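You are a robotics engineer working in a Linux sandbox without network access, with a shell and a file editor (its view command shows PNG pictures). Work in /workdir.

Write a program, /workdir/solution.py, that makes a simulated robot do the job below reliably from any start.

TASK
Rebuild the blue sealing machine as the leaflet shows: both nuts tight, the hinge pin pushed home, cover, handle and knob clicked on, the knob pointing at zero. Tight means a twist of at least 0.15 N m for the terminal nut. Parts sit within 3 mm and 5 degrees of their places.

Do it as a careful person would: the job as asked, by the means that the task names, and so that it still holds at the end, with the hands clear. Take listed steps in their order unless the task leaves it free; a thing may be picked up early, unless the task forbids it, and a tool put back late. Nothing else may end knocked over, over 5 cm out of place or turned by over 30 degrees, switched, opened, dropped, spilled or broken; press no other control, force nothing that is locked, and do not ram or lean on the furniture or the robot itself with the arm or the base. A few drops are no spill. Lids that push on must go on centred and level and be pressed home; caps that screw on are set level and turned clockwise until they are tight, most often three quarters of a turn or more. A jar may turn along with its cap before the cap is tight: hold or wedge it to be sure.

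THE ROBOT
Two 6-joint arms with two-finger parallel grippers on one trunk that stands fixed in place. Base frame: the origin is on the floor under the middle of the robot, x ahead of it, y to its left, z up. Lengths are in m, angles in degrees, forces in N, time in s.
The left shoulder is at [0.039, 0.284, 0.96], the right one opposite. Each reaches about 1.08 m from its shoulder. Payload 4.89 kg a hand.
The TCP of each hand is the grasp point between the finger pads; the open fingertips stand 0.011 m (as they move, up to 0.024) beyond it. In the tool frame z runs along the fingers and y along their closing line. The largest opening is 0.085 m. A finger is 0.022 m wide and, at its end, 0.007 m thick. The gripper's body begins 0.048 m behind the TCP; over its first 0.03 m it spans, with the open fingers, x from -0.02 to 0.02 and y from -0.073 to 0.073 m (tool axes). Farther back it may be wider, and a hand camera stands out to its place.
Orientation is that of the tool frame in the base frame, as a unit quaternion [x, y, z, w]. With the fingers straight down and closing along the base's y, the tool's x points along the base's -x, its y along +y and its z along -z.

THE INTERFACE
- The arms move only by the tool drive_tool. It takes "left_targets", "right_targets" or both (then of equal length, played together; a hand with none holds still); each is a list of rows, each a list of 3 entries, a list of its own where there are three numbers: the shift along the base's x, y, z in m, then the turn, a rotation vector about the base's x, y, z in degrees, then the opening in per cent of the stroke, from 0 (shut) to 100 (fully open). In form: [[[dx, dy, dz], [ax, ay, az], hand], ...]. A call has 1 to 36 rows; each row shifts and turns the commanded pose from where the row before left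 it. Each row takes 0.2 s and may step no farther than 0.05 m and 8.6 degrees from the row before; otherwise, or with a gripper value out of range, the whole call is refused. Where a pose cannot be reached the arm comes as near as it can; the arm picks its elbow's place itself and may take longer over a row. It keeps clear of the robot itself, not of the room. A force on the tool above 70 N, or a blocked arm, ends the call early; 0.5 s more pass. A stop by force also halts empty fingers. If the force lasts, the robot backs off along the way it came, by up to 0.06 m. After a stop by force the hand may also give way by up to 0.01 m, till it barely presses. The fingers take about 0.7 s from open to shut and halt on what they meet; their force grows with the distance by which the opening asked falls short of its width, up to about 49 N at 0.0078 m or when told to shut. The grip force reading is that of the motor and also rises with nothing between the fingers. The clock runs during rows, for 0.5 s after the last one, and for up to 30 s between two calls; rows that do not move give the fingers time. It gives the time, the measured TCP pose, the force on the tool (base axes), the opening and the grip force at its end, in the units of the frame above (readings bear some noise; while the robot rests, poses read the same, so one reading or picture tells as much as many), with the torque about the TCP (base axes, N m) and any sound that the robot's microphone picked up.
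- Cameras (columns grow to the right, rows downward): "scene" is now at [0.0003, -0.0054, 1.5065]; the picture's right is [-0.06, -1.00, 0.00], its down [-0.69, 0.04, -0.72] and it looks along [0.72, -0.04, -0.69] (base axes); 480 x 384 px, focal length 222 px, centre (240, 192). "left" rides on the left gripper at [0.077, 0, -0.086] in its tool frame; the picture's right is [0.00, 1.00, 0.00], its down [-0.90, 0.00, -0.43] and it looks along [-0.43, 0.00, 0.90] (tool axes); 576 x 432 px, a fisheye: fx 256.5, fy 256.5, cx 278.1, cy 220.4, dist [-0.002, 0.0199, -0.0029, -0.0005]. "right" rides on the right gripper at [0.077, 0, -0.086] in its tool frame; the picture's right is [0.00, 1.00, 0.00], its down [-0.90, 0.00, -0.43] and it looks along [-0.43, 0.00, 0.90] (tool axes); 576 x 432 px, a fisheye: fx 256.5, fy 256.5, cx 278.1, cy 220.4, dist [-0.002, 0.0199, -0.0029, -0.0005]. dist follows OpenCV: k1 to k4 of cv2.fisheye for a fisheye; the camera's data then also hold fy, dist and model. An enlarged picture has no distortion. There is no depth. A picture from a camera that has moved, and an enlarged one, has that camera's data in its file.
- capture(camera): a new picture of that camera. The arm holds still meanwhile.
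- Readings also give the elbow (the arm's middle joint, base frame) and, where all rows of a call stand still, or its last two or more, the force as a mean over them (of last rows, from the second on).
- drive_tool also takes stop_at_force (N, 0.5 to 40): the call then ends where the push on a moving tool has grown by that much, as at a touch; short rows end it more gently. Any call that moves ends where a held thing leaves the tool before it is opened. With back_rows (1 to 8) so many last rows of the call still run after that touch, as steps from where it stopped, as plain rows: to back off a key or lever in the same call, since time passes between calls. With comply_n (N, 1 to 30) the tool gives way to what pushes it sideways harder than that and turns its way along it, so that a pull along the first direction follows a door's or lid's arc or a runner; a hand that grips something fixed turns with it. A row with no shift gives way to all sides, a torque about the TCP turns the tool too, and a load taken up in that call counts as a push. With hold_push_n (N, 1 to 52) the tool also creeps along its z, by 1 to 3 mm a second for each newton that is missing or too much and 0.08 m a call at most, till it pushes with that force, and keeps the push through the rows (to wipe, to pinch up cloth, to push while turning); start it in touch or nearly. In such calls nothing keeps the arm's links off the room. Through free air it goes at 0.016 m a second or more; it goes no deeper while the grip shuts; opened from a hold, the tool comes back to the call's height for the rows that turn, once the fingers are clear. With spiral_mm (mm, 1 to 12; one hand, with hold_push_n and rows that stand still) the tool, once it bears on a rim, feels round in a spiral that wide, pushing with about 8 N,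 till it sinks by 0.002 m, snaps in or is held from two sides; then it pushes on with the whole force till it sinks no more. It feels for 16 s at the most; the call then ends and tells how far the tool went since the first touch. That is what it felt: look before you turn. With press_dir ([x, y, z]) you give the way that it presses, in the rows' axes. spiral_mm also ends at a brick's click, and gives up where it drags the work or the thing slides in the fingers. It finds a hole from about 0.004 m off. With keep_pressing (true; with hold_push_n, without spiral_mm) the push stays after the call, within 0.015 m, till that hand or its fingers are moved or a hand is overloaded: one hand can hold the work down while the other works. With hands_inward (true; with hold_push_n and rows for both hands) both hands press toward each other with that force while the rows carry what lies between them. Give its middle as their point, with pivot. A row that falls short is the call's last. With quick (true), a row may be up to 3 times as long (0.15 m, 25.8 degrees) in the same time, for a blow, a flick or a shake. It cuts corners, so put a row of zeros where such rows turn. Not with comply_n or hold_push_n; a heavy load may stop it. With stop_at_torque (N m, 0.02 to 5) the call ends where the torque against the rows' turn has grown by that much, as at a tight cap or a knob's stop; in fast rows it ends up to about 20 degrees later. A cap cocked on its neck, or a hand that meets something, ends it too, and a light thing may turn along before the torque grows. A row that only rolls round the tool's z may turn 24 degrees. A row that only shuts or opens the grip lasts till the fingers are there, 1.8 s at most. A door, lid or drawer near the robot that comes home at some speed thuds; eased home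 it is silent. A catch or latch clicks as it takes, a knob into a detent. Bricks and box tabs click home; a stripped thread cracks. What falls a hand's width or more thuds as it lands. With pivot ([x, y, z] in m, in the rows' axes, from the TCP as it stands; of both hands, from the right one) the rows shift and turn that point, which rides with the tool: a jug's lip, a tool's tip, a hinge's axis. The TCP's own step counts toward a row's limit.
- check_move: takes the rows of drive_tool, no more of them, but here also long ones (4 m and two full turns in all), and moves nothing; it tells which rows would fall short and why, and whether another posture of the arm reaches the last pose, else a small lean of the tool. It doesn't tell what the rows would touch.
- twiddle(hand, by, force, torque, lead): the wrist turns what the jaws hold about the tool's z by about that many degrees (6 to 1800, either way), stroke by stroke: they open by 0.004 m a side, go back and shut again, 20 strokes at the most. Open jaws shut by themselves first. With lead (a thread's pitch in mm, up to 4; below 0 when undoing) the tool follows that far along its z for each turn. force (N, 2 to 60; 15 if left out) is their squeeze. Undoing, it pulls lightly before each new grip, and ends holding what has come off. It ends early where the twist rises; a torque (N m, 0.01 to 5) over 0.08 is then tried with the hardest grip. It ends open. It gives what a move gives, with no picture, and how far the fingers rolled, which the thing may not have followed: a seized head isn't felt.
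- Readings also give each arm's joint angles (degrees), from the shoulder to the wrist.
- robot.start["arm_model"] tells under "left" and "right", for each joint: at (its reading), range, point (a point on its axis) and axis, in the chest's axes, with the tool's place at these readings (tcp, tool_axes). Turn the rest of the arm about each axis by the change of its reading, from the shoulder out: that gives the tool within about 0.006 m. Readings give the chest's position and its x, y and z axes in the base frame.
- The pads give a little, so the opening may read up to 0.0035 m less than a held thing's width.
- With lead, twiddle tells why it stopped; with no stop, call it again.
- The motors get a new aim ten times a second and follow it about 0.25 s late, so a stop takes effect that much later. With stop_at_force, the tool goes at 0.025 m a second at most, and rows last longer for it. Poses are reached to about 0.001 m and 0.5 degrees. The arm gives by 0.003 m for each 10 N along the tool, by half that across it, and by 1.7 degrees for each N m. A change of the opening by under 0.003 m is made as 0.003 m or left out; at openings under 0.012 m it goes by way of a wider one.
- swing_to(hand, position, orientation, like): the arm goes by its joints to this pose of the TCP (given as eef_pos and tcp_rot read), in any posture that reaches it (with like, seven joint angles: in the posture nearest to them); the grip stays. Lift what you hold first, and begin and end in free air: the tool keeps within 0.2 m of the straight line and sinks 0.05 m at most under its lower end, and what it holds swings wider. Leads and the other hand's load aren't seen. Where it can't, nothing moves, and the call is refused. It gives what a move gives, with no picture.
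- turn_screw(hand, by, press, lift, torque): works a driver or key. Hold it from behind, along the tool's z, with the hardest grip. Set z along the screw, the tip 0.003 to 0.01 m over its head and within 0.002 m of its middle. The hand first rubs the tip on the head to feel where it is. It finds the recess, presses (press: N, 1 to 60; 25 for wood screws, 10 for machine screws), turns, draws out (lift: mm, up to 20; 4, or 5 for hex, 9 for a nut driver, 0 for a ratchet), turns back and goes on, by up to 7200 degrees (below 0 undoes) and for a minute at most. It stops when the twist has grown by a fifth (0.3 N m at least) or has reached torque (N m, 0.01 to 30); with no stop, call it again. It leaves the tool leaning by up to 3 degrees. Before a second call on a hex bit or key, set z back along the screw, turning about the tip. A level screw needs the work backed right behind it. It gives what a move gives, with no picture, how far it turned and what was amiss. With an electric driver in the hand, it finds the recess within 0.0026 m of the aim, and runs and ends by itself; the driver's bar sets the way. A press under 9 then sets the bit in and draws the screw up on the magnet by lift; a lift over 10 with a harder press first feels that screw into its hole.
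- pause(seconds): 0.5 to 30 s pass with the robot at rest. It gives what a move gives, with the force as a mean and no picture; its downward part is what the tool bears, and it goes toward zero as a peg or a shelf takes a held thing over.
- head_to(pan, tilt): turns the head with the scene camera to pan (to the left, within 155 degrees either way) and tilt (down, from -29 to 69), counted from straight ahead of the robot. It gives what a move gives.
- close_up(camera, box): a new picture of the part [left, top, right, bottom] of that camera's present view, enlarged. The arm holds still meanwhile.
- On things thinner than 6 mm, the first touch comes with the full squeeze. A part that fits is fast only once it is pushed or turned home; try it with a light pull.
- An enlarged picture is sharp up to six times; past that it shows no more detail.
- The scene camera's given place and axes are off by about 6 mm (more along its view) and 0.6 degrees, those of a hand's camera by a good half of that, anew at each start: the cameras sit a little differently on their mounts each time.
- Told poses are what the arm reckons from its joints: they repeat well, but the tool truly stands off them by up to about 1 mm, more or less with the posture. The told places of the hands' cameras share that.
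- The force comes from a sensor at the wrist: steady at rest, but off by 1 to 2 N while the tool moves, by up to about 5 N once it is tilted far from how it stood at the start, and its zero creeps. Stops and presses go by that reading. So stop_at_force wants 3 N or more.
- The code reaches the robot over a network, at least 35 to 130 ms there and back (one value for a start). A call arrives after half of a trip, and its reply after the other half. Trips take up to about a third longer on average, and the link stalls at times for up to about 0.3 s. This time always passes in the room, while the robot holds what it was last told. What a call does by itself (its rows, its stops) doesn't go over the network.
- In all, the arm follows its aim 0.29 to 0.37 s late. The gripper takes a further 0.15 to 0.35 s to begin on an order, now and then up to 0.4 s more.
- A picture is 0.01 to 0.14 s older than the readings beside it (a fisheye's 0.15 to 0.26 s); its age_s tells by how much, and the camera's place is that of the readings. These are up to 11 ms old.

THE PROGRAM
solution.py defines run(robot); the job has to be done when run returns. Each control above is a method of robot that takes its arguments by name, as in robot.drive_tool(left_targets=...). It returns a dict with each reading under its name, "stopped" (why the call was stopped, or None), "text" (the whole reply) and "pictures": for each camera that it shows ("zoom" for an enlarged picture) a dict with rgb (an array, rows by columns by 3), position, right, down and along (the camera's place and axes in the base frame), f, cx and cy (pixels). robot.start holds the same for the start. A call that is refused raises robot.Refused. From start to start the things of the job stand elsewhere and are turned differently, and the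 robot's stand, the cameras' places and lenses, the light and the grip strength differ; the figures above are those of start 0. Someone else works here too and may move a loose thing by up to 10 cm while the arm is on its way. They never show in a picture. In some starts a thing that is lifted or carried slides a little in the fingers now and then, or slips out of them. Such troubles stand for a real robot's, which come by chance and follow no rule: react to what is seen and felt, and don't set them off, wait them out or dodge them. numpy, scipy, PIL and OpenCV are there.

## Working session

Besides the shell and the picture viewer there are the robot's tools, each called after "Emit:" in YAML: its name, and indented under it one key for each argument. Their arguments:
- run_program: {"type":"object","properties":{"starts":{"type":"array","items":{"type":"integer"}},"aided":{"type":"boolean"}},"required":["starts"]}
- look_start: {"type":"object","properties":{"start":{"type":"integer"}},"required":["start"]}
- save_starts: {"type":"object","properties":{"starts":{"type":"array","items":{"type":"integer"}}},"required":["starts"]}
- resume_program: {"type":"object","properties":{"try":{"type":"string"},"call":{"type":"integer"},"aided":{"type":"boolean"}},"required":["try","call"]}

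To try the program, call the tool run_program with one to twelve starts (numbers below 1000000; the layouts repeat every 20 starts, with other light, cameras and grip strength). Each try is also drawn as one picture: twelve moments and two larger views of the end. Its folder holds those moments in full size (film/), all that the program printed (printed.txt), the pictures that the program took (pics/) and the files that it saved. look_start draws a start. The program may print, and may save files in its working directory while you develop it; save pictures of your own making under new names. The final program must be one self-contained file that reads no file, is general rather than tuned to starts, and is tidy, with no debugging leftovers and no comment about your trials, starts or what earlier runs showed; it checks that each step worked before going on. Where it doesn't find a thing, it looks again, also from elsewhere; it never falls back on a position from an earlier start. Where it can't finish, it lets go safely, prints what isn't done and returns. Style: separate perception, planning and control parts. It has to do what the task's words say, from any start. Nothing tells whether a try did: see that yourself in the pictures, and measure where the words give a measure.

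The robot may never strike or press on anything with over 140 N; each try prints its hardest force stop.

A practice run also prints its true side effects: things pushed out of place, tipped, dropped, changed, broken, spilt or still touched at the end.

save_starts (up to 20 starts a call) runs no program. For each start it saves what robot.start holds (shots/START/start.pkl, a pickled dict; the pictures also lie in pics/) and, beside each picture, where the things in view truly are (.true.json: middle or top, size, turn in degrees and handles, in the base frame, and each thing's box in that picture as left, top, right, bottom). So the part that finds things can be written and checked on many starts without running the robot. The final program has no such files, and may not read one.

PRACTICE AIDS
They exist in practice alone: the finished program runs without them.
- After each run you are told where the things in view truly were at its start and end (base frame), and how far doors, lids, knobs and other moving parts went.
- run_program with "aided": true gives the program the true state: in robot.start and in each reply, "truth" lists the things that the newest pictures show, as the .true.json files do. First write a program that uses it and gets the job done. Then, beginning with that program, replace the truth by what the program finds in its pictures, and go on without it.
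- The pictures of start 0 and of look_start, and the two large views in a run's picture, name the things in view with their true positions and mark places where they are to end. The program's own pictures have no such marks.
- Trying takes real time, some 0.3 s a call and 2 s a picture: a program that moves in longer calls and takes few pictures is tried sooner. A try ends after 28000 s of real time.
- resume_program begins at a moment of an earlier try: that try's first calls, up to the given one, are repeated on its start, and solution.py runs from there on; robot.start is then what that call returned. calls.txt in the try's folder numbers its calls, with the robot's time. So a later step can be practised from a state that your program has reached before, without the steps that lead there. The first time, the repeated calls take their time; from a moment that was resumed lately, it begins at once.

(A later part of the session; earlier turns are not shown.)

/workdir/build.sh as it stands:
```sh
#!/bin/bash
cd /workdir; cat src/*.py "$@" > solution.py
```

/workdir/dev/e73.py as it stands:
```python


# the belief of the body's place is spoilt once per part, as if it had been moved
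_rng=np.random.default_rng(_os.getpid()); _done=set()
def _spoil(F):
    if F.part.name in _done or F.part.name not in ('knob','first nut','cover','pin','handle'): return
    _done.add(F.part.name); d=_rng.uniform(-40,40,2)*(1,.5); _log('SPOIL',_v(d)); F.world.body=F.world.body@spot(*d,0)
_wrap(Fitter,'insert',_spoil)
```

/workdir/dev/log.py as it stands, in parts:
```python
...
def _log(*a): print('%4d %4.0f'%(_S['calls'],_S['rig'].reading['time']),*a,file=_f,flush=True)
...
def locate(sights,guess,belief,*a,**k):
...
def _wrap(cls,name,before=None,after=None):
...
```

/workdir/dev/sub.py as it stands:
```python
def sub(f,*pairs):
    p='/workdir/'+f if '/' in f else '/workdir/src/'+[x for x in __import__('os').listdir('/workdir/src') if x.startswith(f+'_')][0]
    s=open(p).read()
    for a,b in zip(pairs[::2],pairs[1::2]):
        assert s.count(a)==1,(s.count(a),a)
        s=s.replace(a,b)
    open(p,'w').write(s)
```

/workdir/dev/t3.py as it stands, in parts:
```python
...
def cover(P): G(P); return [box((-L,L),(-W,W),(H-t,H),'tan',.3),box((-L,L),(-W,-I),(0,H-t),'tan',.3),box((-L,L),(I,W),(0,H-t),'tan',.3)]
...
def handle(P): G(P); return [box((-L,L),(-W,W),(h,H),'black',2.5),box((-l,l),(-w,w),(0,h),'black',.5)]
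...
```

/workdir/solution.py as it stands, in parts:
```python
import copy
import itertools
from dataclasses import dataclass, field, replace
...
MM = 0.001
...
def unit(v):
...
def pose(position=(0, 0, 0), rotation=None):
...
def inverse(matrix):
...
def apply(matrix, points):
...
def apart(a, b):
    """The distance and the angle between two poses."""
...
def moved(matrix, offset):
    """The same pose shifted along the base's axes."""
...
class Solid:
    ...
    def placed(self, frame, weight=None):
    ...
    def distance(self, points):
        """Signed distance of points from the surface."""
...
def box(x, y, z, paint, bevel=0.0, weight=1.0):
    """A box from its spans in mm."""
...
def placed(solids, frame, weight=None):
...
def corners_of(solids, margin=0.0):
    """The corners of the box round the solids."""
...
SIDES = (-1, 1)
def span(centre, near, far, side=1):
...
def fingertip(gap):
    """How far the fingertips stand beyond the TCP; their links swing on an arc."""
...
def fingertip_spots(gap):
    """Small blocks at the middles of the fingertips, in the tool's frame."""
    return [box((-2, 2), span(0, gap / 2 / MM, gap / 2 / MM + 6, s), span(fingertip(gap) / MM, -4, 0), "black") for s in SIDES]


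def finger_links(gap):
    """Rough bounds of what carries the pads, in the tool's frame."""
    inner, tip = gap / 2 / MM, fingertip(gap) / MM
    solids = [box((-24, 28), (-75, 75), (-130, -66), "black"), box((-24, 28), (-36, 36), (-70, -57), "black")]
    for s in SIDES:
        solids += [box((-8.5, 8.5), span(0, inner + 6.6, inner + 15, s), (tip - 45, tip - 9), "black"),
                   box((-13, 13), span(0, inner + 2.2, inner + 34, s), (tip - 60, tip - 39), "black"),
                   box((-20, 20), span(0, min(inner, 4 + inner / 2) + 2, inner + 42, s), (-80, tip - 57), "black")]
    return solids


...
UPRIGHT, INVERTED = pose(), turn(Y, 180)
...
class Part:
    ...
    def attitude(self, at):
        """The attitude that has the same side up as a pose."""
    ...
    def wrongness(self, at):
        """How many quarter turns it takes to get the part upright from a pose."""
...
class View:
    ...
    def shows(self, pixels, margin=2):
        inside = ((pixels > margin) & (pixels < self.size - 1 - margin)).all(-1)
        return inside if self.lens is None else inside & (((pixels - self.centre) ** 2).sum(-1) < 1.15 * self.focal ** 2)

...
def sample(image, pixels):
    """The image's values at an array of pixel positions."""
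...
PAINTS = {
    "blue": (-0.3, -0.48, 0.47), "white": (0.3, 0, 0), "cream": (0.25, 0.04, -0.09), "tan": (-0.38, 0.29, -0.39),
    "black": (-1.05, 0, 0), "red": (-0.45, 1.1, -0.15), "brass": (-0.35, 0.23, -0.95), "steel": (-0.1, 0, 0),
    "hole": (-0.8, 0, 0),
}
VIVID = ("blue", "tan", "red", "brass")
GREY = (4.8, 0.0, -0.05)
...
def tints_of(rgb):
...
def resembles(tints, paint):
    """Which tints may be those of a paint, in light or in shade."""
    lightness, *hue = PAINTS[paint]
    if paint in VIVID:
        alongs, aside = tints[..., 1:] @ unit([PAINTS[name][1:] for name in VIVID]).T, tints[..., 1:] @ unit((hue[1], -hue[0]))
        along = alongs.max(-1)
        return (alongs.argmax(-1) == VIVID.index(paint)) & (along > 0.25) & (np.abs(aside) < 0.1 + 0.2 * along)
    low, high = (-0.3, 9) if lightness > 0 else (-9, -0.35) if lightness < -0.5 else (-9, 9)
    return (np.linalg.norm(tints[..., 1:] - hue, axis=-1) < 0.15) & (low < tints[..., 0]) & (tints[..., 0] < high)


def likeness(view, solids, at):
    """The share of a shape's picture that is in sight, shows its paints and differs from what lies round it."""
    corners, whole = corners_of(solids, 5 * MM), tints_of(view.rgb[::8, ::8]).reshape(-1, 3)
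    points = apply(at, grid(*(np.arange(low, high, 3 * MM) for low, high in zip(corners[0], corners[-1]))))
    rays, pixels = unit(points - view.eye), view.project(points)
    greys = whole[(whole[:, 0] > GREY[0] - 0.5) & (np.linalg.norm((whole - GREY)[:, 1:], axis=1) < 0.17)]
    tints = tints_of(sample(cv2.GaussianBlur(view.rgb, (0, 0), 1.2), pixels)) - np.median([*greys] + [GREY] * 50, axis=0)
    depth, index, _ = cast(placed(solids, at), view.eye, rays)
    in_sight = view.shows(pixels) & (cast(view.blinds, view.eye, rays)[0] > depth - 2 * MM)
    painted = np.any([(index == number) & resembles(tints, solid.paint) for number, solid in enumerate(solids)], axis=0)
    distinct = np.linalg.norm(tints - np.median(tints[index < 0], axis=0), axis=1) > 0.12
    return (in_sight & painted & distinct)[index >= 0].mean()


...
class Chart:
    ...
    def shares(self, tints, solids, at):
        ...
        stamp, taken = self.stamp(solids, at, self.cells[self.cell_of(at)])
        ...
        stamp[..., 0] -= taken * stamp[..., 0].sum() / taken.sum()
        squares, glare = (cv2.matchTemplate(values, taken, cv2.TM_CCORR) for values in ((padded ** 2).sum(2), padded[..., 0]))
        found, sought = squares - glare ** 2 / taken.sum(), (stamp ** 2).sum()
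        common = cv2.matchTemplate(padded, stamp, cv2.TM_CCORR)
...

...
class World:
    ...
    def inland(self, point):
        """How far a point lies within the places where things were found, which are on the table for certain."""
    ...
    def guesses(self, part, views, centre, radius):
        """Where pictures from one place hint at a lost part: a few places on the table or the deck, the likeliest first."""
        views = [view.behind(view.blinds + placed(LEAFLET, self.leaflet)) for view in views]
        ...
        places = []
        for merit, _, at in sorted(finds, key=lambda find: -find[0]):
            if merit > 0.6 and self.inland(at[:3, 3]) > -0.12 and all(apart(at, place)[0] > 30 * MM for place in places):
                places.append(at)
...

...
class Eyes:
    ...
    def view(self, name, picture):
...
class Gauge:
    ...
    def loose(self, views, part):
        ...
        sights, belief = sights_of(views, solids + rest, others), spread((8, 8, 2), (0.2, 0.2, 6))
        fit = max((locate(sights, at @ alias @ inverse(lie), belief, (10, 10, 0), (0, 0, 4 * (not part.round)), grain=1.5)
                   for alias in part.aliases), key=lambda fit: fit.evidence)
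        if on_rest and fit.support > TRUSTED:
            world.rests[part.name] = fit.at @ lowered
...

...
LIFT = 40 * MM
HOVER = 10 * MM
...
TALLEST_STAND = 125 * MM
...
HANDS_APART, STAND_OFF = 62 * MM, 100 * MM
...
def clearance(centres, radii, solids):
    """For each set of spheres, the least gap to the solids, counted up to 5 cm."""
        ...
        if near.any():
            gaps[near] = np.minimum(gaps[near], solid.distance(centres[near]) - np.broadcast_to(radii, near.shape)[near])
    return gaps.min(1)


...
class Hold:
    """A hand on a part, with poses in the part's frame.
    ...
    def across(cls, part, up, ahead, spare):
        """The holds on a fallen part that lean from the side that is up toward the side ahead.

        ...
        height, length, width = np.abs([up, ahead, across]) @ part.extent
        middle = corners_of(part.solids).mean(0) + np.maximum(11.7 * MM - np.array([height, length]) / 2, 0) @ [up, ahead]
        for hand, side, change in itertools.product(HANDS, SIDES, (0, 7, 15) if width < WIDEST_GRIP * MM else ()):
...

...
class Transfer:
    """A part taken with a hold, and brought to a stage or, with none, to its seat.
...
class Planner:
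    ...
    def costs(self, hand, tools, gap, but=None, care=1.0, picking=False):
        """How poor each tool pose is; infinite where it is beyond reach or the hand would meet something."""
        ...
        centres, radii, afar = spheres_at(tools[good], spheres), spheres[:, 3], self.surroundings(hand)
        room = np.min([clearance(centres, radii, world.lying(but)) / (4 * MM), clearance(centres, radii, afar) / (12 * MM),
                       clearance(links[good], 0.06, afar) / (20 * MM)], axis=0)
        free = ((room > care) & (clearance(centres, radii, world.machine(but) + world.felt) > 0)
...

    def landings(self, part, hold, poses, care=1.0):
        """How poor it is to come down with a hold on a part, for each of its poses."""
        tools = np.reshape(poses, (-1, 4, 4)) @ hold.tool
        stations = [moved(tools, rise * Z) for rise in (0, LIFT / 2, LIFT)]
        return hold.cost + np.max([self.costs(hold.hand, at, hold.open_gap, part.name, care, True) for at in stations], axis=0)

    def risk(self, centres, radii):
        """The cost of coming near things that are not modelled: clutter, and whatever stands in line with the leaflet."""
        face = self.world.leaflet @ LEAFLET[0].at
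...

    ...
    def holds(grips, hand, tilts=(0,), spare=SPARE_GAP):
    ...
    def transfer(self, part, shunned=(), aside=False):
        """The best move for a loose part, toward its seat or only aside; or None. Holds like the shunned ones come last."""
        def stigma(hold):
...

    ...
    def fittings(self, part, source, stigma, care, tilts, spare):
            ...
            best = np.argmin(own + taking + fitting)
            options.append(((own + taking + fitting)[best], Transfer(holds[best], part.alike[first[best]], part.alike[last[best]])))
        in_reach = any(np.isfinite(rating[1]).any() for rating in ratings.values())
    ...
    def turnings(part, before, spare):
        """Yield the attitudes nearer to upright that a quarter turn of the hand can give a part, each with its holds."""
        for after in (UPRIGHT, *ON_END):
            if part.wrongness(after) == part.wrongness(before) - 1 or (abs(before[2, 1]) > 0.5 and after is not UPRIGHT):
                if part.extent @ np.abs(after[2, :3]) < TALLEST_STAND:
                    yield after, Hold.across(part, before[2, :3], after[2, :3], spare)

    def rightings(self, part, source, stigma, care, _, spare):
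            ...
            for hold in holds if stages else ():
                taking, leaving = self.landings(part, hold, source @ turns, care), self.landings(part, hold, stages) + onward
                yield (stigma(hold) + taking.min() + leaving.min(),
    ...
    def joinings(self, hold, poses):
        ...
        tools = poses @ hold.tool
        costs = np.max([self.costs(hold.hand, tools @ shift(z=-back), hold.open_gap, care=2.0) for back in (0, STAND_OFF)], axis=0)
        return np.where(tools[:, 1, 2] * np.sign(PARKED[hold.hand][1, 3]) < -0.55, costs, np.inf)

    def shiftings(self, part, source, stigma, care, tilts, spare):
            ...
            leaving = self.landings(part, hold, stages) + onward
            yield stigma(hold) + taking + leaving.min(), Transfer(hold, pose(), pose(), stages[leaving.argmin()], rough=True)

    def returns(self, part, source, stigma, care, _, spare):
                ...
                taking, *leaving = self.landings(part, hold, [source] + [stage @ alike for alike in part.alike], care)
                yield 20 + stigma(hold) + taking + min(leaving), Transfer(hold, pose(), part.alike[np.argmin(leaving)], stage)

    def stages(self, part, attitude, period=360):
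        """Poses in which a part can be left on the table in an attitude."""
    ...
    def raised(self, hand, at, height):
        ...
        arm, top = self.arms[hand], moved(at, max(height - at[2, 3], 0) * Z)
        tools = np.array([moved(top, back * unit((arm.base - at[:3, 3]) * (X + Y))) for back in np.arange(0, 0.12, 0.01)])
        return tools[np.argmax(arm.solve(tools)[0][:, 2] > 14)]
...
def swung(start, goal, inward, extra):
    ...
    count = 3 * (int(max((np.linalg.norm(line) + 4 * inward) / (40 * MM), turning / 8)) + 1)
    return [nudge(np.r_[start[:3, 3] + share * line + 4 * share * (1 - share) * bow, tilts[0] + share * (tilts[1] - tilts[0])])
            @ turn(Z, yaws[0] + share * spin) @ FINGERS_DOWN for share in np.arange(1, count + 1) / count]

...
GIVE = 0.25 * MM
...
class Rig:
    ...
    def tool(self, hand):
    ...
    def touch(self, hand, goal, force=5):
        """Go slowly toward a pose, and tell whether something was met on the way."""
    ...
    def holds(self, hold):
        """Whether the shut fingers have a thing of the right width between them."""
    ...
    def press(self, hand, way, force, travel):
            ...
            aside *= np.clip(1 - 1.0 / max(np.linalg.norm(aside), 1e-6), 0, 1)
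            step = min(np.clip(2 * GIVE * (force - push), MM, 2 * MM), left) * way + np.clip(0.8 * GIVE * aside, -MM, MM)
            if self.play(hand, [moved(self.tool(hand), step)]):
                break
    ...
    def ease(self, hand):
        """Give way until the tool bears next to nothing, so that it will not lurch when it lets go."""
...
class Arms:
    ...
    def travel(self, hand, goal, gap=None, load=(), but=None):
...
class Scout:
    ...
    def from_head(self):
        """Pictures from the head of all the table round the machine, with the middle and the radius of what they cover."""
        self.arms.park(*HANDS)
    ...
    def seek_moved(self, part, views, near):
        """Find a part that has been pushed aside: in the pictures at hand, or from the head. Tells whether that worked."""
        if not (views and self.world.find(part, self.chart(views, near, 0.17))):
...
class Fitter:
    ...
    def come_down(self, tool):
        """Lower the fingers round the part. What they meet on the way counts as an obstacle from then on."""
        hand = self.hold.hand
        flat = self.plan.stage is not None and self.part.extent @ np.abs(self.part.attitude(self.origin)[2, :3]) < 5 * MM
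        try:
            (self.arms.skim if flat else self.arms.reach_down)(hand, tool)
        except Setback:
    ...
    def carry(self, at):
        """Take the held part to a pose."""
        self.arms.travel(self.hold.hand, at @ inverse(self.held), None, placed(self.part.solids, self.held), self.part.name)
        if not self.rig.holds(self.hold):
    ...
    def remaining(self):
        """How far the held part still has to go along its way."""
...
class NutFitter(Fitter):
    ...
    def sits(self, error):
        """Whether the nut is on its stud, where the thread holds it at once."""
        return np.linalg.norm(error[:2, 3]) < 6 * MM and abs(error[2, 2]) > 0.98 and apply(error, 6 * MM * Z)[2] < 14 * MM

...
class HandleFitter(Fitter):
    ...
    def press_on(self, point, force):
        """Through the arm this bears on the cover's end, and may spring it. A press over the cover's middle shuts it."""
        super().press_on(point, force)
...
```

```bash
cd /workdir && cat > /tmp/ed.py <<'EOF'
exec(open('/workdir/dev/sub.py').read())
sub('a','import copy\n','''"""Rebuilds the blue sealing machine in the order of its leaflet: knob, bar, strip, nuts, cover, arm, pin, handle.

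Perception finds things by their colours, and measures them by fitting the edges of their models to the pictures.
Planning chooses a hand, a hold and a free way for each part. Control moves the arms, by feel near any contact.
The job joins these, checks each step by sight, force or sound, and does again what has not worked.
"""

import copy
''')
sub('c','''    return [box((-2, 2), span(0, gap / 2 / MM, gap / 2 / MM + 6, s), span(fingertip(gap) / MM, -4, 0), "black") for s in SIDES]''',
'''    inner, tip = gap / 2 / MM, fingertip(gap) / MM
    return [box((-2, 2), span(0, inner, inner + 6, s), (tip - 4, tip), "black") for s in SIDES]''')
sub('d','''        return inside if self.lens is None else inside & (((pixels - self.centre) ** 2).sum(-1) < 1.15 * self.focal ** 2)''',
'''        if self.lens is None:
            return inside
        return inside & (((pixels - self.centre) ** 2).sum(-1) < 1.15 * self.focal ** 2)''')
sub('e','''        alongs, aside = tints[..., 1:] @ unit([PAINTS[name][1:] for name in VIVID]).T, tints[..., 1:] @ unit((hue[1], -hue[0]))
        along = alongs.max(-1)
''','''        alongs = tints[..., 1:] @ unit([PAINTS[name][1:] for name in VIVID]).T
        along, aside = alongs.max(-1), tints[..., 1:] @ unit((hue[1], -hue[0]))
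''',
'''    tints = tints_of(sample(cv2.GaussianBlur(view.rgb, (0, 0), 1.2), pixels)) - np.median([*greys] + [GREY] * 50, axis=0)
''','''    table = np.median([*greys] + [GREY] * 50, axis=0)
    tints = tints_of(sample(cv2.GaussianBlur(view.rgb, (0, 0), 1.2), pixels)) - table
''',
'''        squares, glare = (cv2.matchTemplate(values, taken, cv2.TM_CCORR) for values in ((padded ** 2).sum(2), padded[..., 0]))''',
'''        squares, glare = (cv2.matchTemplate(values, taken, cv2.TM_CCORR)
                          for values in ((padded ** 2).sum(2), padded[..., 0]))''',
'Where pictures from one place hint at a lost part: a few places on the table or the deck, the likeliest first.',
'The few places on the table or the deck where pictures hint at a lost part, the likeliest first.',
'''            if merit > 0.6 and self.inland(at[:3, 3]) > -0.12 and all(apart(at, place)[0] > 30 * MM for place in places):''',
'''            is_new = all(apart(at, place)[0] > 30 * MM for place in places)
            if is_new and merit > 0.6 and self.inland(at[:3, 3]) > -0.12:''')
sub('f','''        fit = max((locate(sights, at @ alias @ inverse(lie), belief, (10, 10, 0), (0, 0, 4 * (not part.round)), grain=1.5)
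                   for alias in part.aliases), key=lambda fit: fit.evidence)
''','''        ranges = (10, 10, 0), (0, 0, 4 * (not part.round))
        fit = max((locate(sights, at @ alias @ inverse(lie), belief, *ranges, grain=1.5) for alias in part.aliases),
                  key=lambda fit: fit.evidence)
''')
sub('g','''            gaps[near] = np.minimum(gaps[near], solid.distance(centres[near]) - np.broadcast_to(radii, near.shape)[near])''',
'''            to_solid = solid.distance(centres[near]) - np.broadcast_to(radii, near.shape)[near]
            gaps[near] = np.minimum(gaps[near], to_solid)''',
'''        middle = corners_of(part.solids).mean(0) + np.maximum(11.7 * MM - np.array([height, length]) / 2, 0) @ [up, ahead]''',
'''        outward = np.maximum(11.7 * MM - np.array([height, length]) / 2, 0) @ [up, ahead]
        middle = corners_of(part.solids).mean(0) + outward''',
'''(4 * MM), clearance(centres, radii, afar) / (12 * MM),''','''(4 * MM),
                       clearance(centres, radii, afar) / (12 * MM),''',
'''        stations = [moved(tools, rise * Z) for rise in (0, LIFT / 2, LIFT)]
        return hold.cost + np.max([self.costs(hold.hand, at, hold.open_gap, part.name, care, True) for at in stations], axis=0)''',
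'''        costs = [self.costs(hold.hand, moved(tools, rise * Z), hold.open_gap, part.name, care, picking=True)
                 for rise in (0, LIFT / 2, LIFT)]
        return hold.cost + np.max(costs, axis=0)''',
'The cost of coming near things that are not modelled: clutter, and whatever stands in line with the leaflet.',
'The cost of coming near what is not modelled: clutter, and whatever stands in line with the leaflet.',
'The best move for a loose part, toward its seat or only aside; or None. Holds like the shunned ones come last.',
'The best move for a loose part, toward its seat or only aside; or None. Shunned holds come last.',
'''            options.append(((own + taking + fitting)[best], Transfer(holds[best], part.alike[first[best]], part.alike[last[best]])))''',
'''            plan = Transfer(holds[best], part.alike[first[best]], part.alike[last[best]])
            options.append((own[best] + taking[best] + fitting[best], plan))''',
'Yield the attitudes nearer to upright that a quarter turn of the hand can give a part, each with its holds.',
'Yield the attitudes nearer to upright that a quarter turn can give a part, each with its holds.',
'''            if part.wrongness(after) == part.wrongness(before) - 1 or (abs(before[2, 1]) > 0.5 and after is not UPRIGHT):
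                if part.extent @ np.abs(after[2, :3]) < TALLEST_STAND:
                    yield after, Hold.across(part, before[2, :3], after[2, :3], spare)''',
'''            nearer = part.wrongness(after) == part.wrongness(before) - 1
            side_to_end = abs(before[2, 1]) > 0.5 and after is not UPRIGHT
            if (nearer or side_to_end) and part.extent @ np.abs(after[2, :3]) < TALLEST_STAND:
                yield after, Hold.across(part, before[2, :3], after[2, :3], spare)''',
'''                taking, leaving = self.landings(part, hold, source @ turns, care), self.landings(part, hold, stages) + onward''',
'''                taking = self.landings(part, hold, source @ turns, care)
                leaving = self.landings(part, hold, stages) + onward''',
'''care=2.0) for back in (0, STAND_OFF)], axis=0)''','''care=2.0)
                        for back in (0, STAND_OFF)], axis=0)''',
'''            yield stigma(hold) + taking + leaving.min(), Transfer(hold, pose(), pose(), stages[leaving.argmin()], rough=True)''',
'''            yield (stigma(hold) + taking + leaving.min(),
                   Transfer(hold, pose(), pose(), stages[leaving.argmin()], rough=True))''',
'''                yield 20 + stigma(hold) + taking + min(leaving), Transfer(hold, pose(), part.alike[np.argmin(leaving)], stage)''',
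'''                yield (20 + stigma(hold) + taking + min(leaving),
                       Transfer(hold, pose(), part.alike[np.argmin(leaving)], stage))''',
'''        tools = np.array([moved(top, back * unit((arm.base - at[:3, 3]) * (X + Y))) for back in np.arange(0, 0.12, 0.01)])''',
'''        inward = unit((arm.base - at[:3, 3]) * (X + Y))
        tools = np.array([moved(top, back * inward) for back in np.arange(0, 0.12, 0.01)])''',
'''* bow, tilts[0] + share * (tilts[1] - tilts[0])])''','''* bow,
                        tilts[0] + share * (tilts[1] - tilts[0])])''')
sub('h','''            step = min(np.clip(2 * GIVE * (force - push), MM, 2 * MM), left) * way + np.clip(0.8 * GIVE * aside, -MM, MM)
''','''            onward = min(np.clip(2 * GIVE * (force - push), MM, 2 * MM), left)
            step = onward * way + np.clip(0.8 * GIVE * aside, -MM, MM)
''')
sub('i','Pictures from the head of all the table round the machine, with the middle and the radius of what they cover.',
'Pictures from the head of the table round the machine, with the middle and the radius of what they cover.',
'Find a part that has been pushed aside: in the pictures at hand, or from the head. Tells whether that worked.',
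'Find a part that was pushed aside, in the pictures at hand or from the head. Tells whether that worked.',
'''        flat = self.plan.stage is not None and self.part.extent @ np.abs(self.part.attitude(self.origin)[2, :3]) < 5 * MM
''','''        height = self.part.extent @ np.abs(self.part.attitude(self.origin)[2, :3])
        flat = self.plan.stage is not None and height < 5 * MM
''',
'''        self.arms.travel(self.hold.hand, at @ inverse(self.held), None, placed(self.part.solids, self.held), self.part.name)''',
'''        load = placed(self.part.solids, self.held)
        self.arms.travel(self.hold.hand, at @ inverse(self.held), load=load, but=self.part.name)''',
'''        hand = self.hold.hand
        self.rig.ease(hand)
        return not self.rig.touch(hand, moved(self.rig.tool(hand), (self.remaining() - self.part.depth * MM - HOVER) * way), 8)''',
'''        hand = self.hold.hand
        self.rig.ease(hand)
        back = self.part.depth * MM + HOVER - self.remaining()
        return not self.rig.touch(hand, moved(self.rig.tool(hand), -back * way), 8)''',
'''        return np.linalg.norm(error[:2, 3]) < 6 * MM and abs(error[2, 2]) > 0.98 and apply(error, 6 * MM * Z)[2] < 14 * MM''',
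'''        in_line = np.linalg.norm(error[:2, 3]) < 6 * MM and abs(error[2, 2]) > 0.98
        return in_line and apply(error, 6 * MM * Z)[2] < 14 * MM''',
"Through the arm this bears on the cover's end, and may spring it. A press over the cover's middle shuts it.",
"Through the arm this bears on the cover's end, and may spring it. A press over its middle shuts it.")
EOF
python3 /tmp/ed.py; ./build.sh; python3 dev/lint.py; sed -i 's/^    if F.part.name in _done or/    if int(_os.getcwd().split("start")[-1])<100 or F.part.name in _done or/' dev/e73.py; ./build.sh dev/log.py dev/e73.py; python3 -c "import ast;ast.parse(open('solution.py').read())"; ls runs/050_start92 | head -3
```

```text
2777
calls.txt
f001_calibrate.jpg
f001_calibrate.pkl
```

```bash
cd /workdir && python3 - <<'EOF'
s=open('/workdir/dev/e73.py').read()
s=s.replace('int(_os.getcwd().split("start")[-1])<100','not any("start%d"%n in _os.getcwd() for n in (100,106,111))')
s+="_wrap(Scout,'survey',None,lambda S,r:_log('CWD',_os.getcwd()))\n"
open('/workdir/dev/e73.py','w').write(s)
EOF
./build.sh dev/log.py dev/e73.py; python3 -c "exec(open('solution.py').read())"; rm -f log.txt
```

```text
(no output)
```

Emit:
run_program:
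  starts: [90,91,93,94,95,96,97,98,99,100,106,111]

```text
start 90: the program ran to its end; ended at 957 s after 604 calls; force stops 0; side effects: none; picture: runs/051_start90/film.png
truly, at the start (base frame, m): sealing machine body middle [0.817, -0.078, 0.781], turned -47.0 degrees; insulating bar middle [0.541, 0.061, 0.736], turned 116.0 degrees; heating strip middle [0.631, -0.109, 0.748], turned -49.0 degrees; pressing arm middle [0.862, -0.299, 0.751], turned -58.0 degrees; hinge pin middle [1.021, -0.188, 0.755], turned -57.0 degrees; terminal nut middle [0.61, 0.154, 0.736], turned -95.0 degrees; terminal nut middle [0.694, 0.074, 0.736], turned -110.0 degrees; strip cover middle [0.562, 0.125, 0.738], turned -51.0 degrees; arm handle middle [0.751, 0.304, 0.737], turned 109.0 degrees; timer knob middle [0.949, -0.258, 0.738], turned -164.0 degrees; strip rest middle [0.631, -0.109, 0.738], turned -49.0 degrees; leaflet middle [0.925, 0.086, 0.863], turned -48.0 degrees
truly, at the end (base frame, m): sealing machine body middle [0.817, -0.078, 0.781], turned -46.0 degrees; heating strip middle [0.809, -0.047, 0.793], turned 134.0 degrees; pressing arm middle [0.828, -0.065, 0.816], turned -46.0 degrees; hinge pin middle [0.9, -0.15, 0.822], turned -47.0 degrees; terminal nut middle [0.753, 0.013, 0.802], turned -160.0 degrees; strip cover middle [0.81, -0.047, 0.787], turned 134.0 degrees; arm handle middle [0.769, -0.003, 0.838], turned 134.0 degrees; timer knob middle [0.774, -0.077, 0.787], turned -46.0 degrees

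start 91: the program ran to its end; ended at 1098 s after 654 calls; force stops 0; side effects: none; picture: runs/051_start91/film.png
truly, at the start (base frame, m): sealing machine body middle [0.882, -0.09, 0.781], turned -100.0 degrees; insulating bar middle [0.975, 0.245, 0.736], turned -25.0 degrees; heating strip middle [0.751, -0.017, 0.748], turned -86.0 degrees; pressing arm middle [0.724, -0.264, 0.751], turned -76.0 degrees; hinge pin middle [0.864, -0.302, 0.755], turned -116.0 degrees; terminal nut middle [0.879, 0.147, 0.736], turned 63.0 degrees; terminal nut middle [0.834, 0.097, 0.736], turned 86.0 degrees; strip cover middle [0.791, 0.214, 0.738], turned -20.0 degrees; arm handle middle [0.952, 0.131, 0.737], turned -94.0 degrees; timer knob middle [0.796, -0.419, 0.738], turned 174.0 degrees; strip rest middle [0.751, -0.017, 0.738], turned -86.0 degrees
truly, at the end (base frame, m): sealing machine body middle [0.881, -0.09, 0.781], turned -100.0 degrees; insulating bar middle [0.901, -0.066, 0.785], turned 80.0 degrees; heating strip middle [0.901, -0.067, 0.793], turned -100.0 degrees; pressing arm middle [0.897, -0.092, 0.816], turned -100.0 degrees; hinge pin middle [0.872, -0.201, 0.822], turned -100.0 degrees; terminal nut middle [0.887, -0.148, 0.802], turned -39.0 degrees; terminal nut middle [0.916, 0.016, 0.802], turned 51.0 degrees; strip cover middle [0.902, -0.066, 0.787], turned 80.0 degrees; arm handle middle [0.912, -0.008, 0.838], turned -100.0 degrees; timer knob middle [0.856, -0.055, 0.787], turned -99.0 degrees

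start 93: the program ran to its end; ended at 4133 s after 1245 calls; force stops 0; side effects: none; picture: runs/051_start93/film.png
truly, at the start (base frame, m): sealing machine body middle [0.872, -0.082, 0.781], turned -92.0 degrees; insulating bar middle [0.72, 0.21, 0.736], turned -82.0 degrees; heating strip middle [0.749, -0.05, 0.748], turned -91.0 degrees; pressing arm middle [0.745, -0.29, 0.751], turned 84.0 degrees; hinge pin middle [0.92, -0.258, 0.755], turned -86.0 degrees; terminal nut middle [0.91, 0.174, 0.736], turned -39.0 degrees; terminal nut middle [0.708, 0.078, 0.736], turned 121.0 degrees; strip cover middle [0.843, 0.233, 0.738], turned -88.0 degrees; arm handle middle [1.016, 0.239, 0.737], turned -121.0 degrees; timer knob middle [0.98, -0.374, 0.738], turned 35.0 degrees; strip rest middle [0.749, -0.05, 0.738], turned -91.0 degrees
truly, at the end (base frame, m): sealing machine body middle [0.872, -0.082, 0.781], turned -92.0 degrees; insulating bar middle [0.889, -0.055, 0.785], turned -92.0 degrees; heating strip middle [0.889, -0.056, 0.793], turned -93.0 degrees; pressing arm middle [0.745, -0.29, 0.751], turned 84.0 degrees; hinge pin middle [0.92, -0.258, 0.755], turned -86.0 degrees; terminal nut middle [0.86, 0.063, 0.741], turned -168.0 degrees; terminal nut middle [0.708, 0.078, 0.736], turned 121.0 degrees; strip cover middle [0.843, 0.233, 0.738], turned -88.0 degrees; arm handle middle [1.016, 0.239, 0.737], turned -121.0 degrees; timer knob middle [0.842, -0.05, 0.787], turned -92.0 degrees
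first nut: the left arm was stopped (stopped in row 8 (left hand): the held thing left the tool; the commanded pose is now the measured one)
first nut: the fingers met something on the way down
first nut: no hand can take it where it lies
first nut: no hand can take it where it lies
first nut: the fingers met something on the way down
first nut: no hand can take it where it lies
first nut: the fingers met something on the way down
first nut: no hand can take it where it lies
first nut: the fingers met something on the way down
first nut: no hand can take it where it lies
first nut: no hand can take it where it lies
first nut: no hand can take it where it lies
first nut: the fingers met something on the way down
first nut: no hand can take it where it lies
first nut: the fingers met something on the way down
first nut: no hand can take it where it lies
Gave up, because the first nut could not be fitted. Not done: first nut, second nut, cover, arm, pin, handle.

start 94: the program ran to its end; ended at 974 s after 592 calls; force stops 0; side effects: none; picture: runs/051_start94/film.png
truly, at the start (base frame, m): sealing machine body middle [0.676, -0.016, 0.781], turned -39.0 degrees; insulating bar middle [0.406, -0.048, 0.736], turned -34.0 degrees; heating strip middle [0.514, -0.041, 0.748], turned -23.0 degrees; pressing arm middle [0.734, -0.239, 0.751], turned -65.0 degrees; hinge pin middle [0.813, -0.135, 0.755], turned -40.0 degrees; terminal nut middle [0.442, 0.181, 0.736], turned 2.0 degrees; terminal nut middle [0.567, 0.205, 0.736], turned -140.0 degrees; strip cover middle [0.347, 0.067, 0.738], turned -105.0 degrees; arm handle middle [0.528, 0.26, 0.737], turned 99.0 degrees; timer knob middle [0.877, -0.322, 0.738], turned 126.0 degrees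; strip rest middle [0.514, -0.041, 0.738], turned -23.0 degrees; pin rest middle [0.814, -0.135, 0.743], turned -40.0 degrees; leaflet middle [0.812, 0.106, 0.863], turned -38.0 degrees
truly, at the end (base frame, m): sealing machine body middle [0.676, -0.015, 0.781], turned -39.0 degrees; heating strip middle [0.665, 0.014, 0.793], turned -39.0 degrees; pressing arm middle [0.686, -0.002, 0.816], turned -39.0 degrees; hinge pin middle [0.768, -0.076, 0.822], turned -39.0 degrees; terminal nut middle [0.601, 0.066, 0.802], turned -42.0 degrees; strip cover middle [0.665, 0.014, 0.787], turned 141.0 degrees; arm handle middle [0.619, 0.052, 0.838], turned -39.0 degrees; timer knob middle [0.633, -0.021, 0.787], turned -39.0 degrees

start 95: the program ran to its end; ended at 1228 s after 736 calls; force stops 0; side effects: none; picture: runs/051_start95/film.png
truly, at the start (base frame, m): sealing machine body middle [0.847, -0.008, 0.781], turned -94.0 degrees; insulating bar middle [0.698, 0.201, 0.736], turned 95.0 degrees; heating strip middle [0.722, 0.033, 0.748], turned -113.0 degrees; pressing arm middle [0.71, -0.213, 0.751], turned 72.0 degrees; hinge pin middle [0.819, -0.189, 0.755], turned -86.0 degrees; terminal nut middle [0.965, 0.246, 0.736], turned -66.0 degrees; terminal nut middle [0.788, 0.208, 0.736], turned 164.0 degrees; strip cover middle [0.84, 0.26, 0.738], turned -89.0 degrees; arm handle middle [0.894, 0.238, 0.737], turned 85.0 degrees; timer knob middle [0.899, -0.289, 0.738], turned -106.0 degrees; pin rest middle [0.819, -0.189, 0.743], turned -86.0 degrees; year block middle [0.731, -0.451, 0.753], turned -94.0 degrees; strip rest middle [0.722, 0.033, 0.738], turned -113.0 degrees; day block middle [0.786, -0.455,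 0.753], turned -94.0 degrees; month block middle [0.728, -0.506, 0.753], turned -94.0 degrees; month block middle [0.783, -0.51, 0.753], turned -94.0 degrees
truly, at the end (base frame, m): sealing machine body middle [0.848, -0.009, 0.781], turned -90.0 degrees; heating strip middle [0.864, 0.018, 0.793], turned 89.0 degrees; pressing arm middle [0.864, -0.008, 0.816], turned -91.0 degrees; hinge pin middle [0.856, -0.119, 0.822], turned -91.0 degrees; terminal nut middle [0.865, 0.101, 0.802], turned -123.0 degrees; strip cover middle [0.864, 0.018, 0.787], turned 90.0 degrees; arm handle middle [0.865, 0.078, 0.838], turned 90.0 degrees; timer knob middle [0.817, 0.021, 0.787], turned -91.0 degrees
knob: the right arm was stopped (stopped in row 4 (right hand): the held thing left the tool; the commanded pose is now the measured one)
handle: the left arm was stopped (stopped in row 4 (left hand): the held thing left the tool; the commanded pose is now the measured one)

start 96: the program ran to its end; ended at 1099 s after 631 calls; force stops 0; side effects: none; picture: runs/051_start96/film.png
truly, at the start (base frame, m): sealing machine body middle [0.86, 0.032, 0.781], turned -91.0 degrees; insulating bar middle [0.744, 0.228, 0.736], turned -178.0 degrees; heating strip middle [0.722, 0.044, 0.748], turned -94.0 degrees; pressing arm middle [0.743, -0.206, 0.751], turned -98.0 degrees; hinge pin middle [0.836, -0.221, 0.755], turned -111.0 degrees; terminal nut middle [0.898, 0.361, 0.736], turned 93.0 degrees; terminal nut middle [0.892, 0.258, 0.736], turned 123.0 degrees; strip cover middle [0.78, 0.319, 0.738], turned -69.0 degrees; arm handle middle [1.009, 0.336, 0.737], turned -148.0 degrees; timer knob middle [1.005, -0.229, 0.738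], turned -136.0 degrees; strip rest middle [0.722, 0.044, 0.738], turned -94.0 degrees; pin rest middle [0.836, -0.222, 0.743], turned -111.0 degrees
truly, at the end (base frame, m): sealing machine body middle [0.86, 0.032, 0.781], turned -91.0 degrees; insulating bar middle [0.876, 0.059, 0.785], turned 89.0 degrees; heating strip middle [0.876, 0.059, 0.793], turned 89.0 degrees; pressing arm middle [0.877, 0.033, 0.816], turned -91.0 degrees; hinge pin middle [0.869, -0.078, 0.822], turned -91.0 degrees; terminal nut middle [0.876, -0.024, 0.802], turned 42.0 degrees; terminal nut middle [0.878, 0.142, 0.802], turned 52.0 degrees; strip cover middle [0.877, 0.059, 0.787], turned 89.0 degrees; arm handle middle [0.878, 0.119, 0.838], turned -90.0 degrees; timer knob middle [0.83, 0.062, 0.787], turned -90.0 degrees
arm: the right arm was stopped (stopped in row 4 (right hand): the held thing left the tool; the commanded pose is now the measured one)

start 97: the program ran to its end; ended at 962 s after 577 calls; force stops 0; side effects: none; picture: runs/051_start97/film.png
truly, at the start (base frame, m): sealing machine body middle [0.847, 0.076, 0.781], turned -82.0 degrees; insulating bar middle [0.685, 0.047, 0.736], turned 92.0 degrees; heating strip middle [0.724, 0.112, 0.748], turned -87.0 degrees; pressing arm middle [0.855, -0.206, 0.751], turned -2.0 degrees; hinge pin middle [0.83, -0.126, 0.755], turned -106.0 degrees; terminal nut middle [1.01, 0.376, 0.736], turned -78.0 degrees; terminal nut middle [0.841, 0.29, 0.736], turned 120.0 degrees; strip cover middle [0.708, 0.339, 0.738], turned 95.0 degrees; arm handle middle [0.819, 0.38, 0.737], turned -12.0 degrees; timer knob middle [0.922, -0.287, 0.738], turned -104.0 degrees; strip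 rest middle [0.724, 0.112, 0.738], turned -87.0 degrees; pin rest middle [0.83, -0.126, 0.743], turned -106.0 degrees
truly, at the end (base frame, m): sealing machine body middle [0.846, 0.077, 0.781], turned -82.0 degrees; heating strip middle [0.859, 0.106, 0.793], turned 98.0 degrees; pressing arm middle [0.862, 0.08, 0.816], turned -82.0 degrees; hinge pin middle [0.871, -0.031, 0.822], turned -83.0 degrees; terminal nut middle [0.846, 0.188, 0.802], turned -175.0 degrees; strip cover middle [0.858, 0.106, 0.787], turned -82.0 degrees; arm handle middle [0.851, 0.165, 0.838], turned -82.0 degrees; timer knob middle [0.811, 0.102, 0.787], turned -82.0 degrees

start 98: the program ran to its end; ended at 996 s after 583 calls; force stops 0; side effects: none; picture: runs/051_start98/film.png
truly, at the start (base frame, m): sealing machine body middle [0.785, -0.031, 0.781], turned -84.0 degrees; insulating bar middle [0.616, 0.261, 0.736], turned -90.0 degrees; heating strip middle [0.643, 0.021, 0.748], turned -97.0 degrees; pressing arm middle [0.67, -0.223, 0.751], turned -78.0 degrees; hinge pin middle [0.778, -0.244, 0.755], turned -62.0 degrees; terminal nut middle [0.761, 0.283, 0.736], turned -7.0 degrees; terminal nut middle [0.768, 0.172, 0.736], turned 79.0 degrees; strip cover middle [0.685, 0.193, 0.738], turned -86.0 degrees; arm handle middle [0.834, 0.28, 0.737], turned -157.0 degrees; timer knob middle [0.778, -0.321, 0.738], turned -50.0 degrees; pin rest middle [0.778, -0.244, 0.743], turned -62.0 degrees; year block middle [0.739, -0.467, 0.753], turned -87.0 degrees; day block middle [0.794, -0.465, 0.753], turned -87.0 degrees; month block middle [0.741, -0.522, 0.753], turned -87.0 degrees; month block middle [0.796, -0.52, 0.753],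 turned -87.0 degrees; type board middle [0.769, -0.521, 0.734], turned -87.0 degrees
truly, at the end (base frame, m): sealing machine body middle [0.785, -0.031, 0.781], turned -83.0 degrees; heating strip middle [0.798, -0.003, 0.793], turned 97.0 degrees; pressing arm middle [0.801, -0.028, 0.816], turned -84.0 degrees; hinge pin middle [0.807, -0.139, 0.822], turned -84.0 degrees; terminal nut middle [0.788, 0.08, 0.802], turned -16.0 degrees; strip cover middle [0.797, -0.002, 0.787], turned 97.0 degrees; arm handle middle [0.791, 0.058, 0.838], turned 97.0 degrees; timer knob middle [0.75, -0.005, 0.787], turned -83.0 degrees

start 99: the program ran to its end; ended at 1104 s after 649 calls; force stops 0; side effects: none; picture: runs/051_start99/film.png
truly, at the start (base frame, m): sealing machine body middle [0.849, -0.072, 0.781], turned -99.0 degrees; insulating bar middle [0.691, 0.187, 0.736], turned -96.0 degrees; heating strip middle [0.728, -0.017, 0.748], turned -83.0 degrees; pressing arm middle [0.704, -0.254, 0.751], turned -113.0 degrees; hinge pin middle [0.828, -0.25, 0.755], turned -97.0 degrees; terminal nut middle [0.75, 0.136, 0.736], turned -144.0 degrees; terminal nut middle [0.905, 0.092, 0.736], turned -162.0 degrees; strip cover middle [0.763, 0.23, 0.738], turned 92.0 degrees; arm handle middle [0.885, 0.201, 0.737], turned -91.0 degrees; timer knob middle [0.859, -0.351, 0.738], turned 11.0 degrees; pin rest middle [0.828, -0.251, 0.743], turned -97.0 degrees; strip rest middle [0.728, -0.017, 0.738], turned -83.0 degrees; year block middle [0.727, -0.52, 0.753], turned -96.0 degrees; day block middle [0.782, -0.526, 0.753], turned -96.0 degrees
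truly, at the end (base frame, m): sealing machine body middle [0.848, -0.072, 0.781], turned -98.0 degrees; insulating bar middle [0.868, -0.048, 0.785], turned -98.0 degrees; heating strip middle [0.868, -0.048, 0.793], turned -99.0 degrees; pressing arm middle [0.865, -0.073, 0.816], turned -98.0 degrees; hinge pin middle [0.842, -0.182, 0.822], turned -98.0 degrees; terminal nut middle [0.88, 0.035, 0.802], turned 158.0 degrees; terminal nut middle [0.856, -0.129, 0.802], turned -159.0 degrees; strip cover middle [0.868, -0.047, 0.787], turned 82.0 degrees; arm handle middle [0.877, 0.012, 0.838], turned -98.0 degrees; timer knob middle [0.822, -0.038, 0.787], turned -99.0 degrees

start 100: the program ran to its end; ended at 3337 s after 1170 calls; force stops 0; side effects: ds year tipped; ds month jan tipped; ds day tipped; ds day tipped; ds month feb tipped; ds year tipped; picture: runs/051_start100/film.png
truly, at the start (base frame, m): sealing machine body middle [0.792, -0.039, 0.781], turned -85.0 degrees; insulating bar middle [0.679, 0.139, 0.736], turned -93.0 degrees; heating strip middle [0.66, -0.048, 0.748], turned -93.0 degrees; pressing arm middle [0.7, -0.304, 0.751], turned -88.0 degrees; hinge pin middle [0.777, -0.258, 0.755], turned -110.0 degrees; terminal nut middle [0.802, 0.303, 0.736], turned -9.0 degrees; terminal nut middle [0.795, 0.145, 0.736], turned 72.0 degrees; strip cover middle [0.715, 0.279, 0.738], turned -115.0 degrees; arm handle middle [0.886, 0.225, 0.737], turned 77.0 degrees; timer knob middle [0.914, -0.321, 0.738], turned -123.0 degrees; strip rest middle [0.66, -0.048, 0.738], turned -93.0 degrees; pin rest middle [0.777, -0.259, 0.743], turned -110.0 degrees
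truly, at the end (base frame, m): sealing machine body middle [0.739, -0.474, 0.781], turned -138.0 degrees; insulating bar middle [0.769, -0.468, 0.785], turned 42.0 degrees; heating strip middle [0.771, -0.467, 0.793], turned -138.0 degrees; pressing arm middle [0.685, -0.302, 0.751], turned -102.0 degrees; hinge pin middle [0.713, -0.307, 0.739], turned -176.0 degrees; terminal nut middle [0.831, -0.412, 0.802], turned -165.0 degrees; strip cover middle [0.715, 0.279, 0.738], turned -115.0 degrees; arm handle middle [0.886, 0.225, 0.737], turned 77.0 degrees; timer knob middle [0.741, -0.431, 0.787], turned -138.0 degrees
second nut: the left arm was stopped (stopped in row 8 (left hand): the held thing left the tool; the commanded pose is now the measured one)
second nut: the left arm was stopped (stopped in row 8 (left hand): the held thing left the tool; the commanded pose is now the measured one)
second nut: the machine is not made out under the hand
second nut: the hands' cameras do not make out the machine's body
second nut: the machine is not made out under the hand
second nut: it cannot be laid back, because the left arm was stopped (stopped in row 4 (left hand): the held thing left the tool; the commanded pose is now the measured one)
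second nut: it is nowhere in sight
second nut: the machine is not made out under the hand
second nut: it cannot be laid back, because the right arm was stopped (stopped in row 9 (right hand): the held thing left the tool; the commanded pose is now the measured one)
second nut: the right arm was stopped (stopped in row 19 (right hand): the held thing left the tool; the commanded pose is now the measured one)
second nut: the right arm was stopped (stopped in row 4 (right hand): the held thing left the tool; the commanded pose is now the measured one)
second nut: the machine is not made out under the hand
second nut: the fingers did not get hold of it
second nut: the machine is not made out under the hand
second nut: it cannot be laid back, because the right arm was stopped (stopped in row 9 (right hand): the held thing left the tool; the commanded pose is now the measured one)
second nut: the hands' cameras do not make out the machine's body
second nut: the right arm was stopped (stopped in row 10 (right hand): the held thing left the tool; the commanded pose is now the measured one)
second nut: the right arm was stopped (stopped in row 7 (right hand): the held thing left the tool; the commanded pose is now the measured one)
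second nut: the right arm was stopped (stopped in row 12 (right hand): the held thing left the tool; the commanded pose is now the measured one)
Gave up, because the second nut could not be fitted. Not done: second nut, cover, arm, pin, handle.

start 106: the program ran to its end; ended at 1574 s after 882 calls; force stops 0; side effects: none; picture: runs/051_start106/film.png
truly, at the start (base frame, m): sealing machine body middle [0.675, -0.067, 0.781], turned -44.0 degrees; insulating bar middle [0.337, 0.018, 0.736], turned -42.0 degrees; heating strip middle [0.551, -0.109, 0.748], turned -39.0 degrees; pressing arm middle [0.706, -0.288, 0.751], turned 144.0 degrees; hinge pin middle [0.799, -0.232, 0.755], turned -61.0 degrees; terminal nut middle [0.502, 0.186, 0.736], turned 25.0 degrees; terminal nut middle [0.493, 0.082, 0.736], turned 180.0 degrees; strip cover middle [0.412, 0.044, 0.738], turned -71.0 degrees; arm handle middle [0.56, 0.242, 0.737], turned 90.0 degrees; timer knob middle [0.911, -0.163, 0.738], turned -136.0 degrees; strip rest middle [0.551, -0.109, 0.738], turned -39.0 degrees; leaflet middle [0.791, 0.097, 0.863], turned -40.0 degrees; pin rest middle [0.799, -0.233, 0.743], turned -61.0 degrees
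truly, at the end (base frame, m): sealing machine body middle [0.68, -0.059, 0.781], turned -48.0 degrees; insulating bar middle [0.674, -0.029, 0.785], turned -48.0 degrees; heating strip middle [0.674, -0.029, 0.793], turned -48.0 degrees; pressing arm middle [0.692, -0.048, 0.816], turned -48.0 degrees; hinge pin middle [0.761, -0.134, 0.822], turned -48.0 degrees; terminal nut middle [0.73, -0.09, 0.802], turned -95.0 degrees; terminal nut middle [0.618, 0.033, 0.802], turned -82.0 degrees; strip cover middle [0.674, -0.028, 0.787], turned 132.0 degrees; arm handle middle [0.634, 0.016, 0.838], turned 132.0 degrees; timer knob middle [0.637, -0.058, 0.787], turned -48.0 degrees
knob: the machine is not made out under the hand
first nut: the fingers did not get hold of it
first nut: it does not sit in its place
cover: the machine is not made out under the hand
pin: the machine is not made out under the hand

start 111: the program ran to its end; ended at 1133 s after 744 calls; force stops 0; side effects: none; picture: runs/051_start111/film.png
truly, at the start (base frame, m): sealing machine body middle [0.882, -0.09, 0.781], turned -100.0 degrees; insulating bar middle [0.975, 0.245, 0.736], turned -25.0 degrees; heating strip middle [0.751, -0.017, 0.748], turned -86.0 degrees; pressing arm middle [0.724, -0.264, 0.751], turned -76.0 degrees; hinge pin middle [0.864, -0.302, 0.755], turned -116.0 degrees; terminal nut middle [0.879, 0.147, 0.736], turned 63.0 degrees; terminal nut middle [0.834, 0.097, 0.736], turned 86.0 degrees; strip cover middle [0.791, 0.214, 0.738], turned -20.0 degrees; arm handle middle [0.952, 0.131, 0.737], turned -94.0 degrees; timer knob middle [0.796, -0.419, 0.738], turned 174.0 degrees; strip rest middle [0.751, -0.017, 0.738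], turned -86.0 degrees
truly, at the end (base frame, m): sealing machine body middle [0.881, -0.09, 0.781], turned -100.0 degrees; insulating bar middle [0.901, -0.066, 0.785], turned -100.0 degrees; heating strip middle [0.901, -0.067, 0.793], turned -100.0 degrees; pressing arm middle [0.897, -0.091, 0.816], turned -100.0 degrees; hinge pin middle [0.872, -0.2, 0.822], turned -100.0 degrees; terminal nut middle [0.915, 0.016, 0.802], turned 12.0 degrees; terminal nut middle [0.887, -0.148, 0.802], turned 7.0 degrees; strip cover middle [0.901, -0.066, 0.787], turned 80.0 degrees; arm handle middle [0.912, -0.007, 0.838], turned -99.0 degrees; timer knob middle [0.856, -0.055, 0.787], turned -100.0 degrees
handle: the machine is not made out under the hand
```

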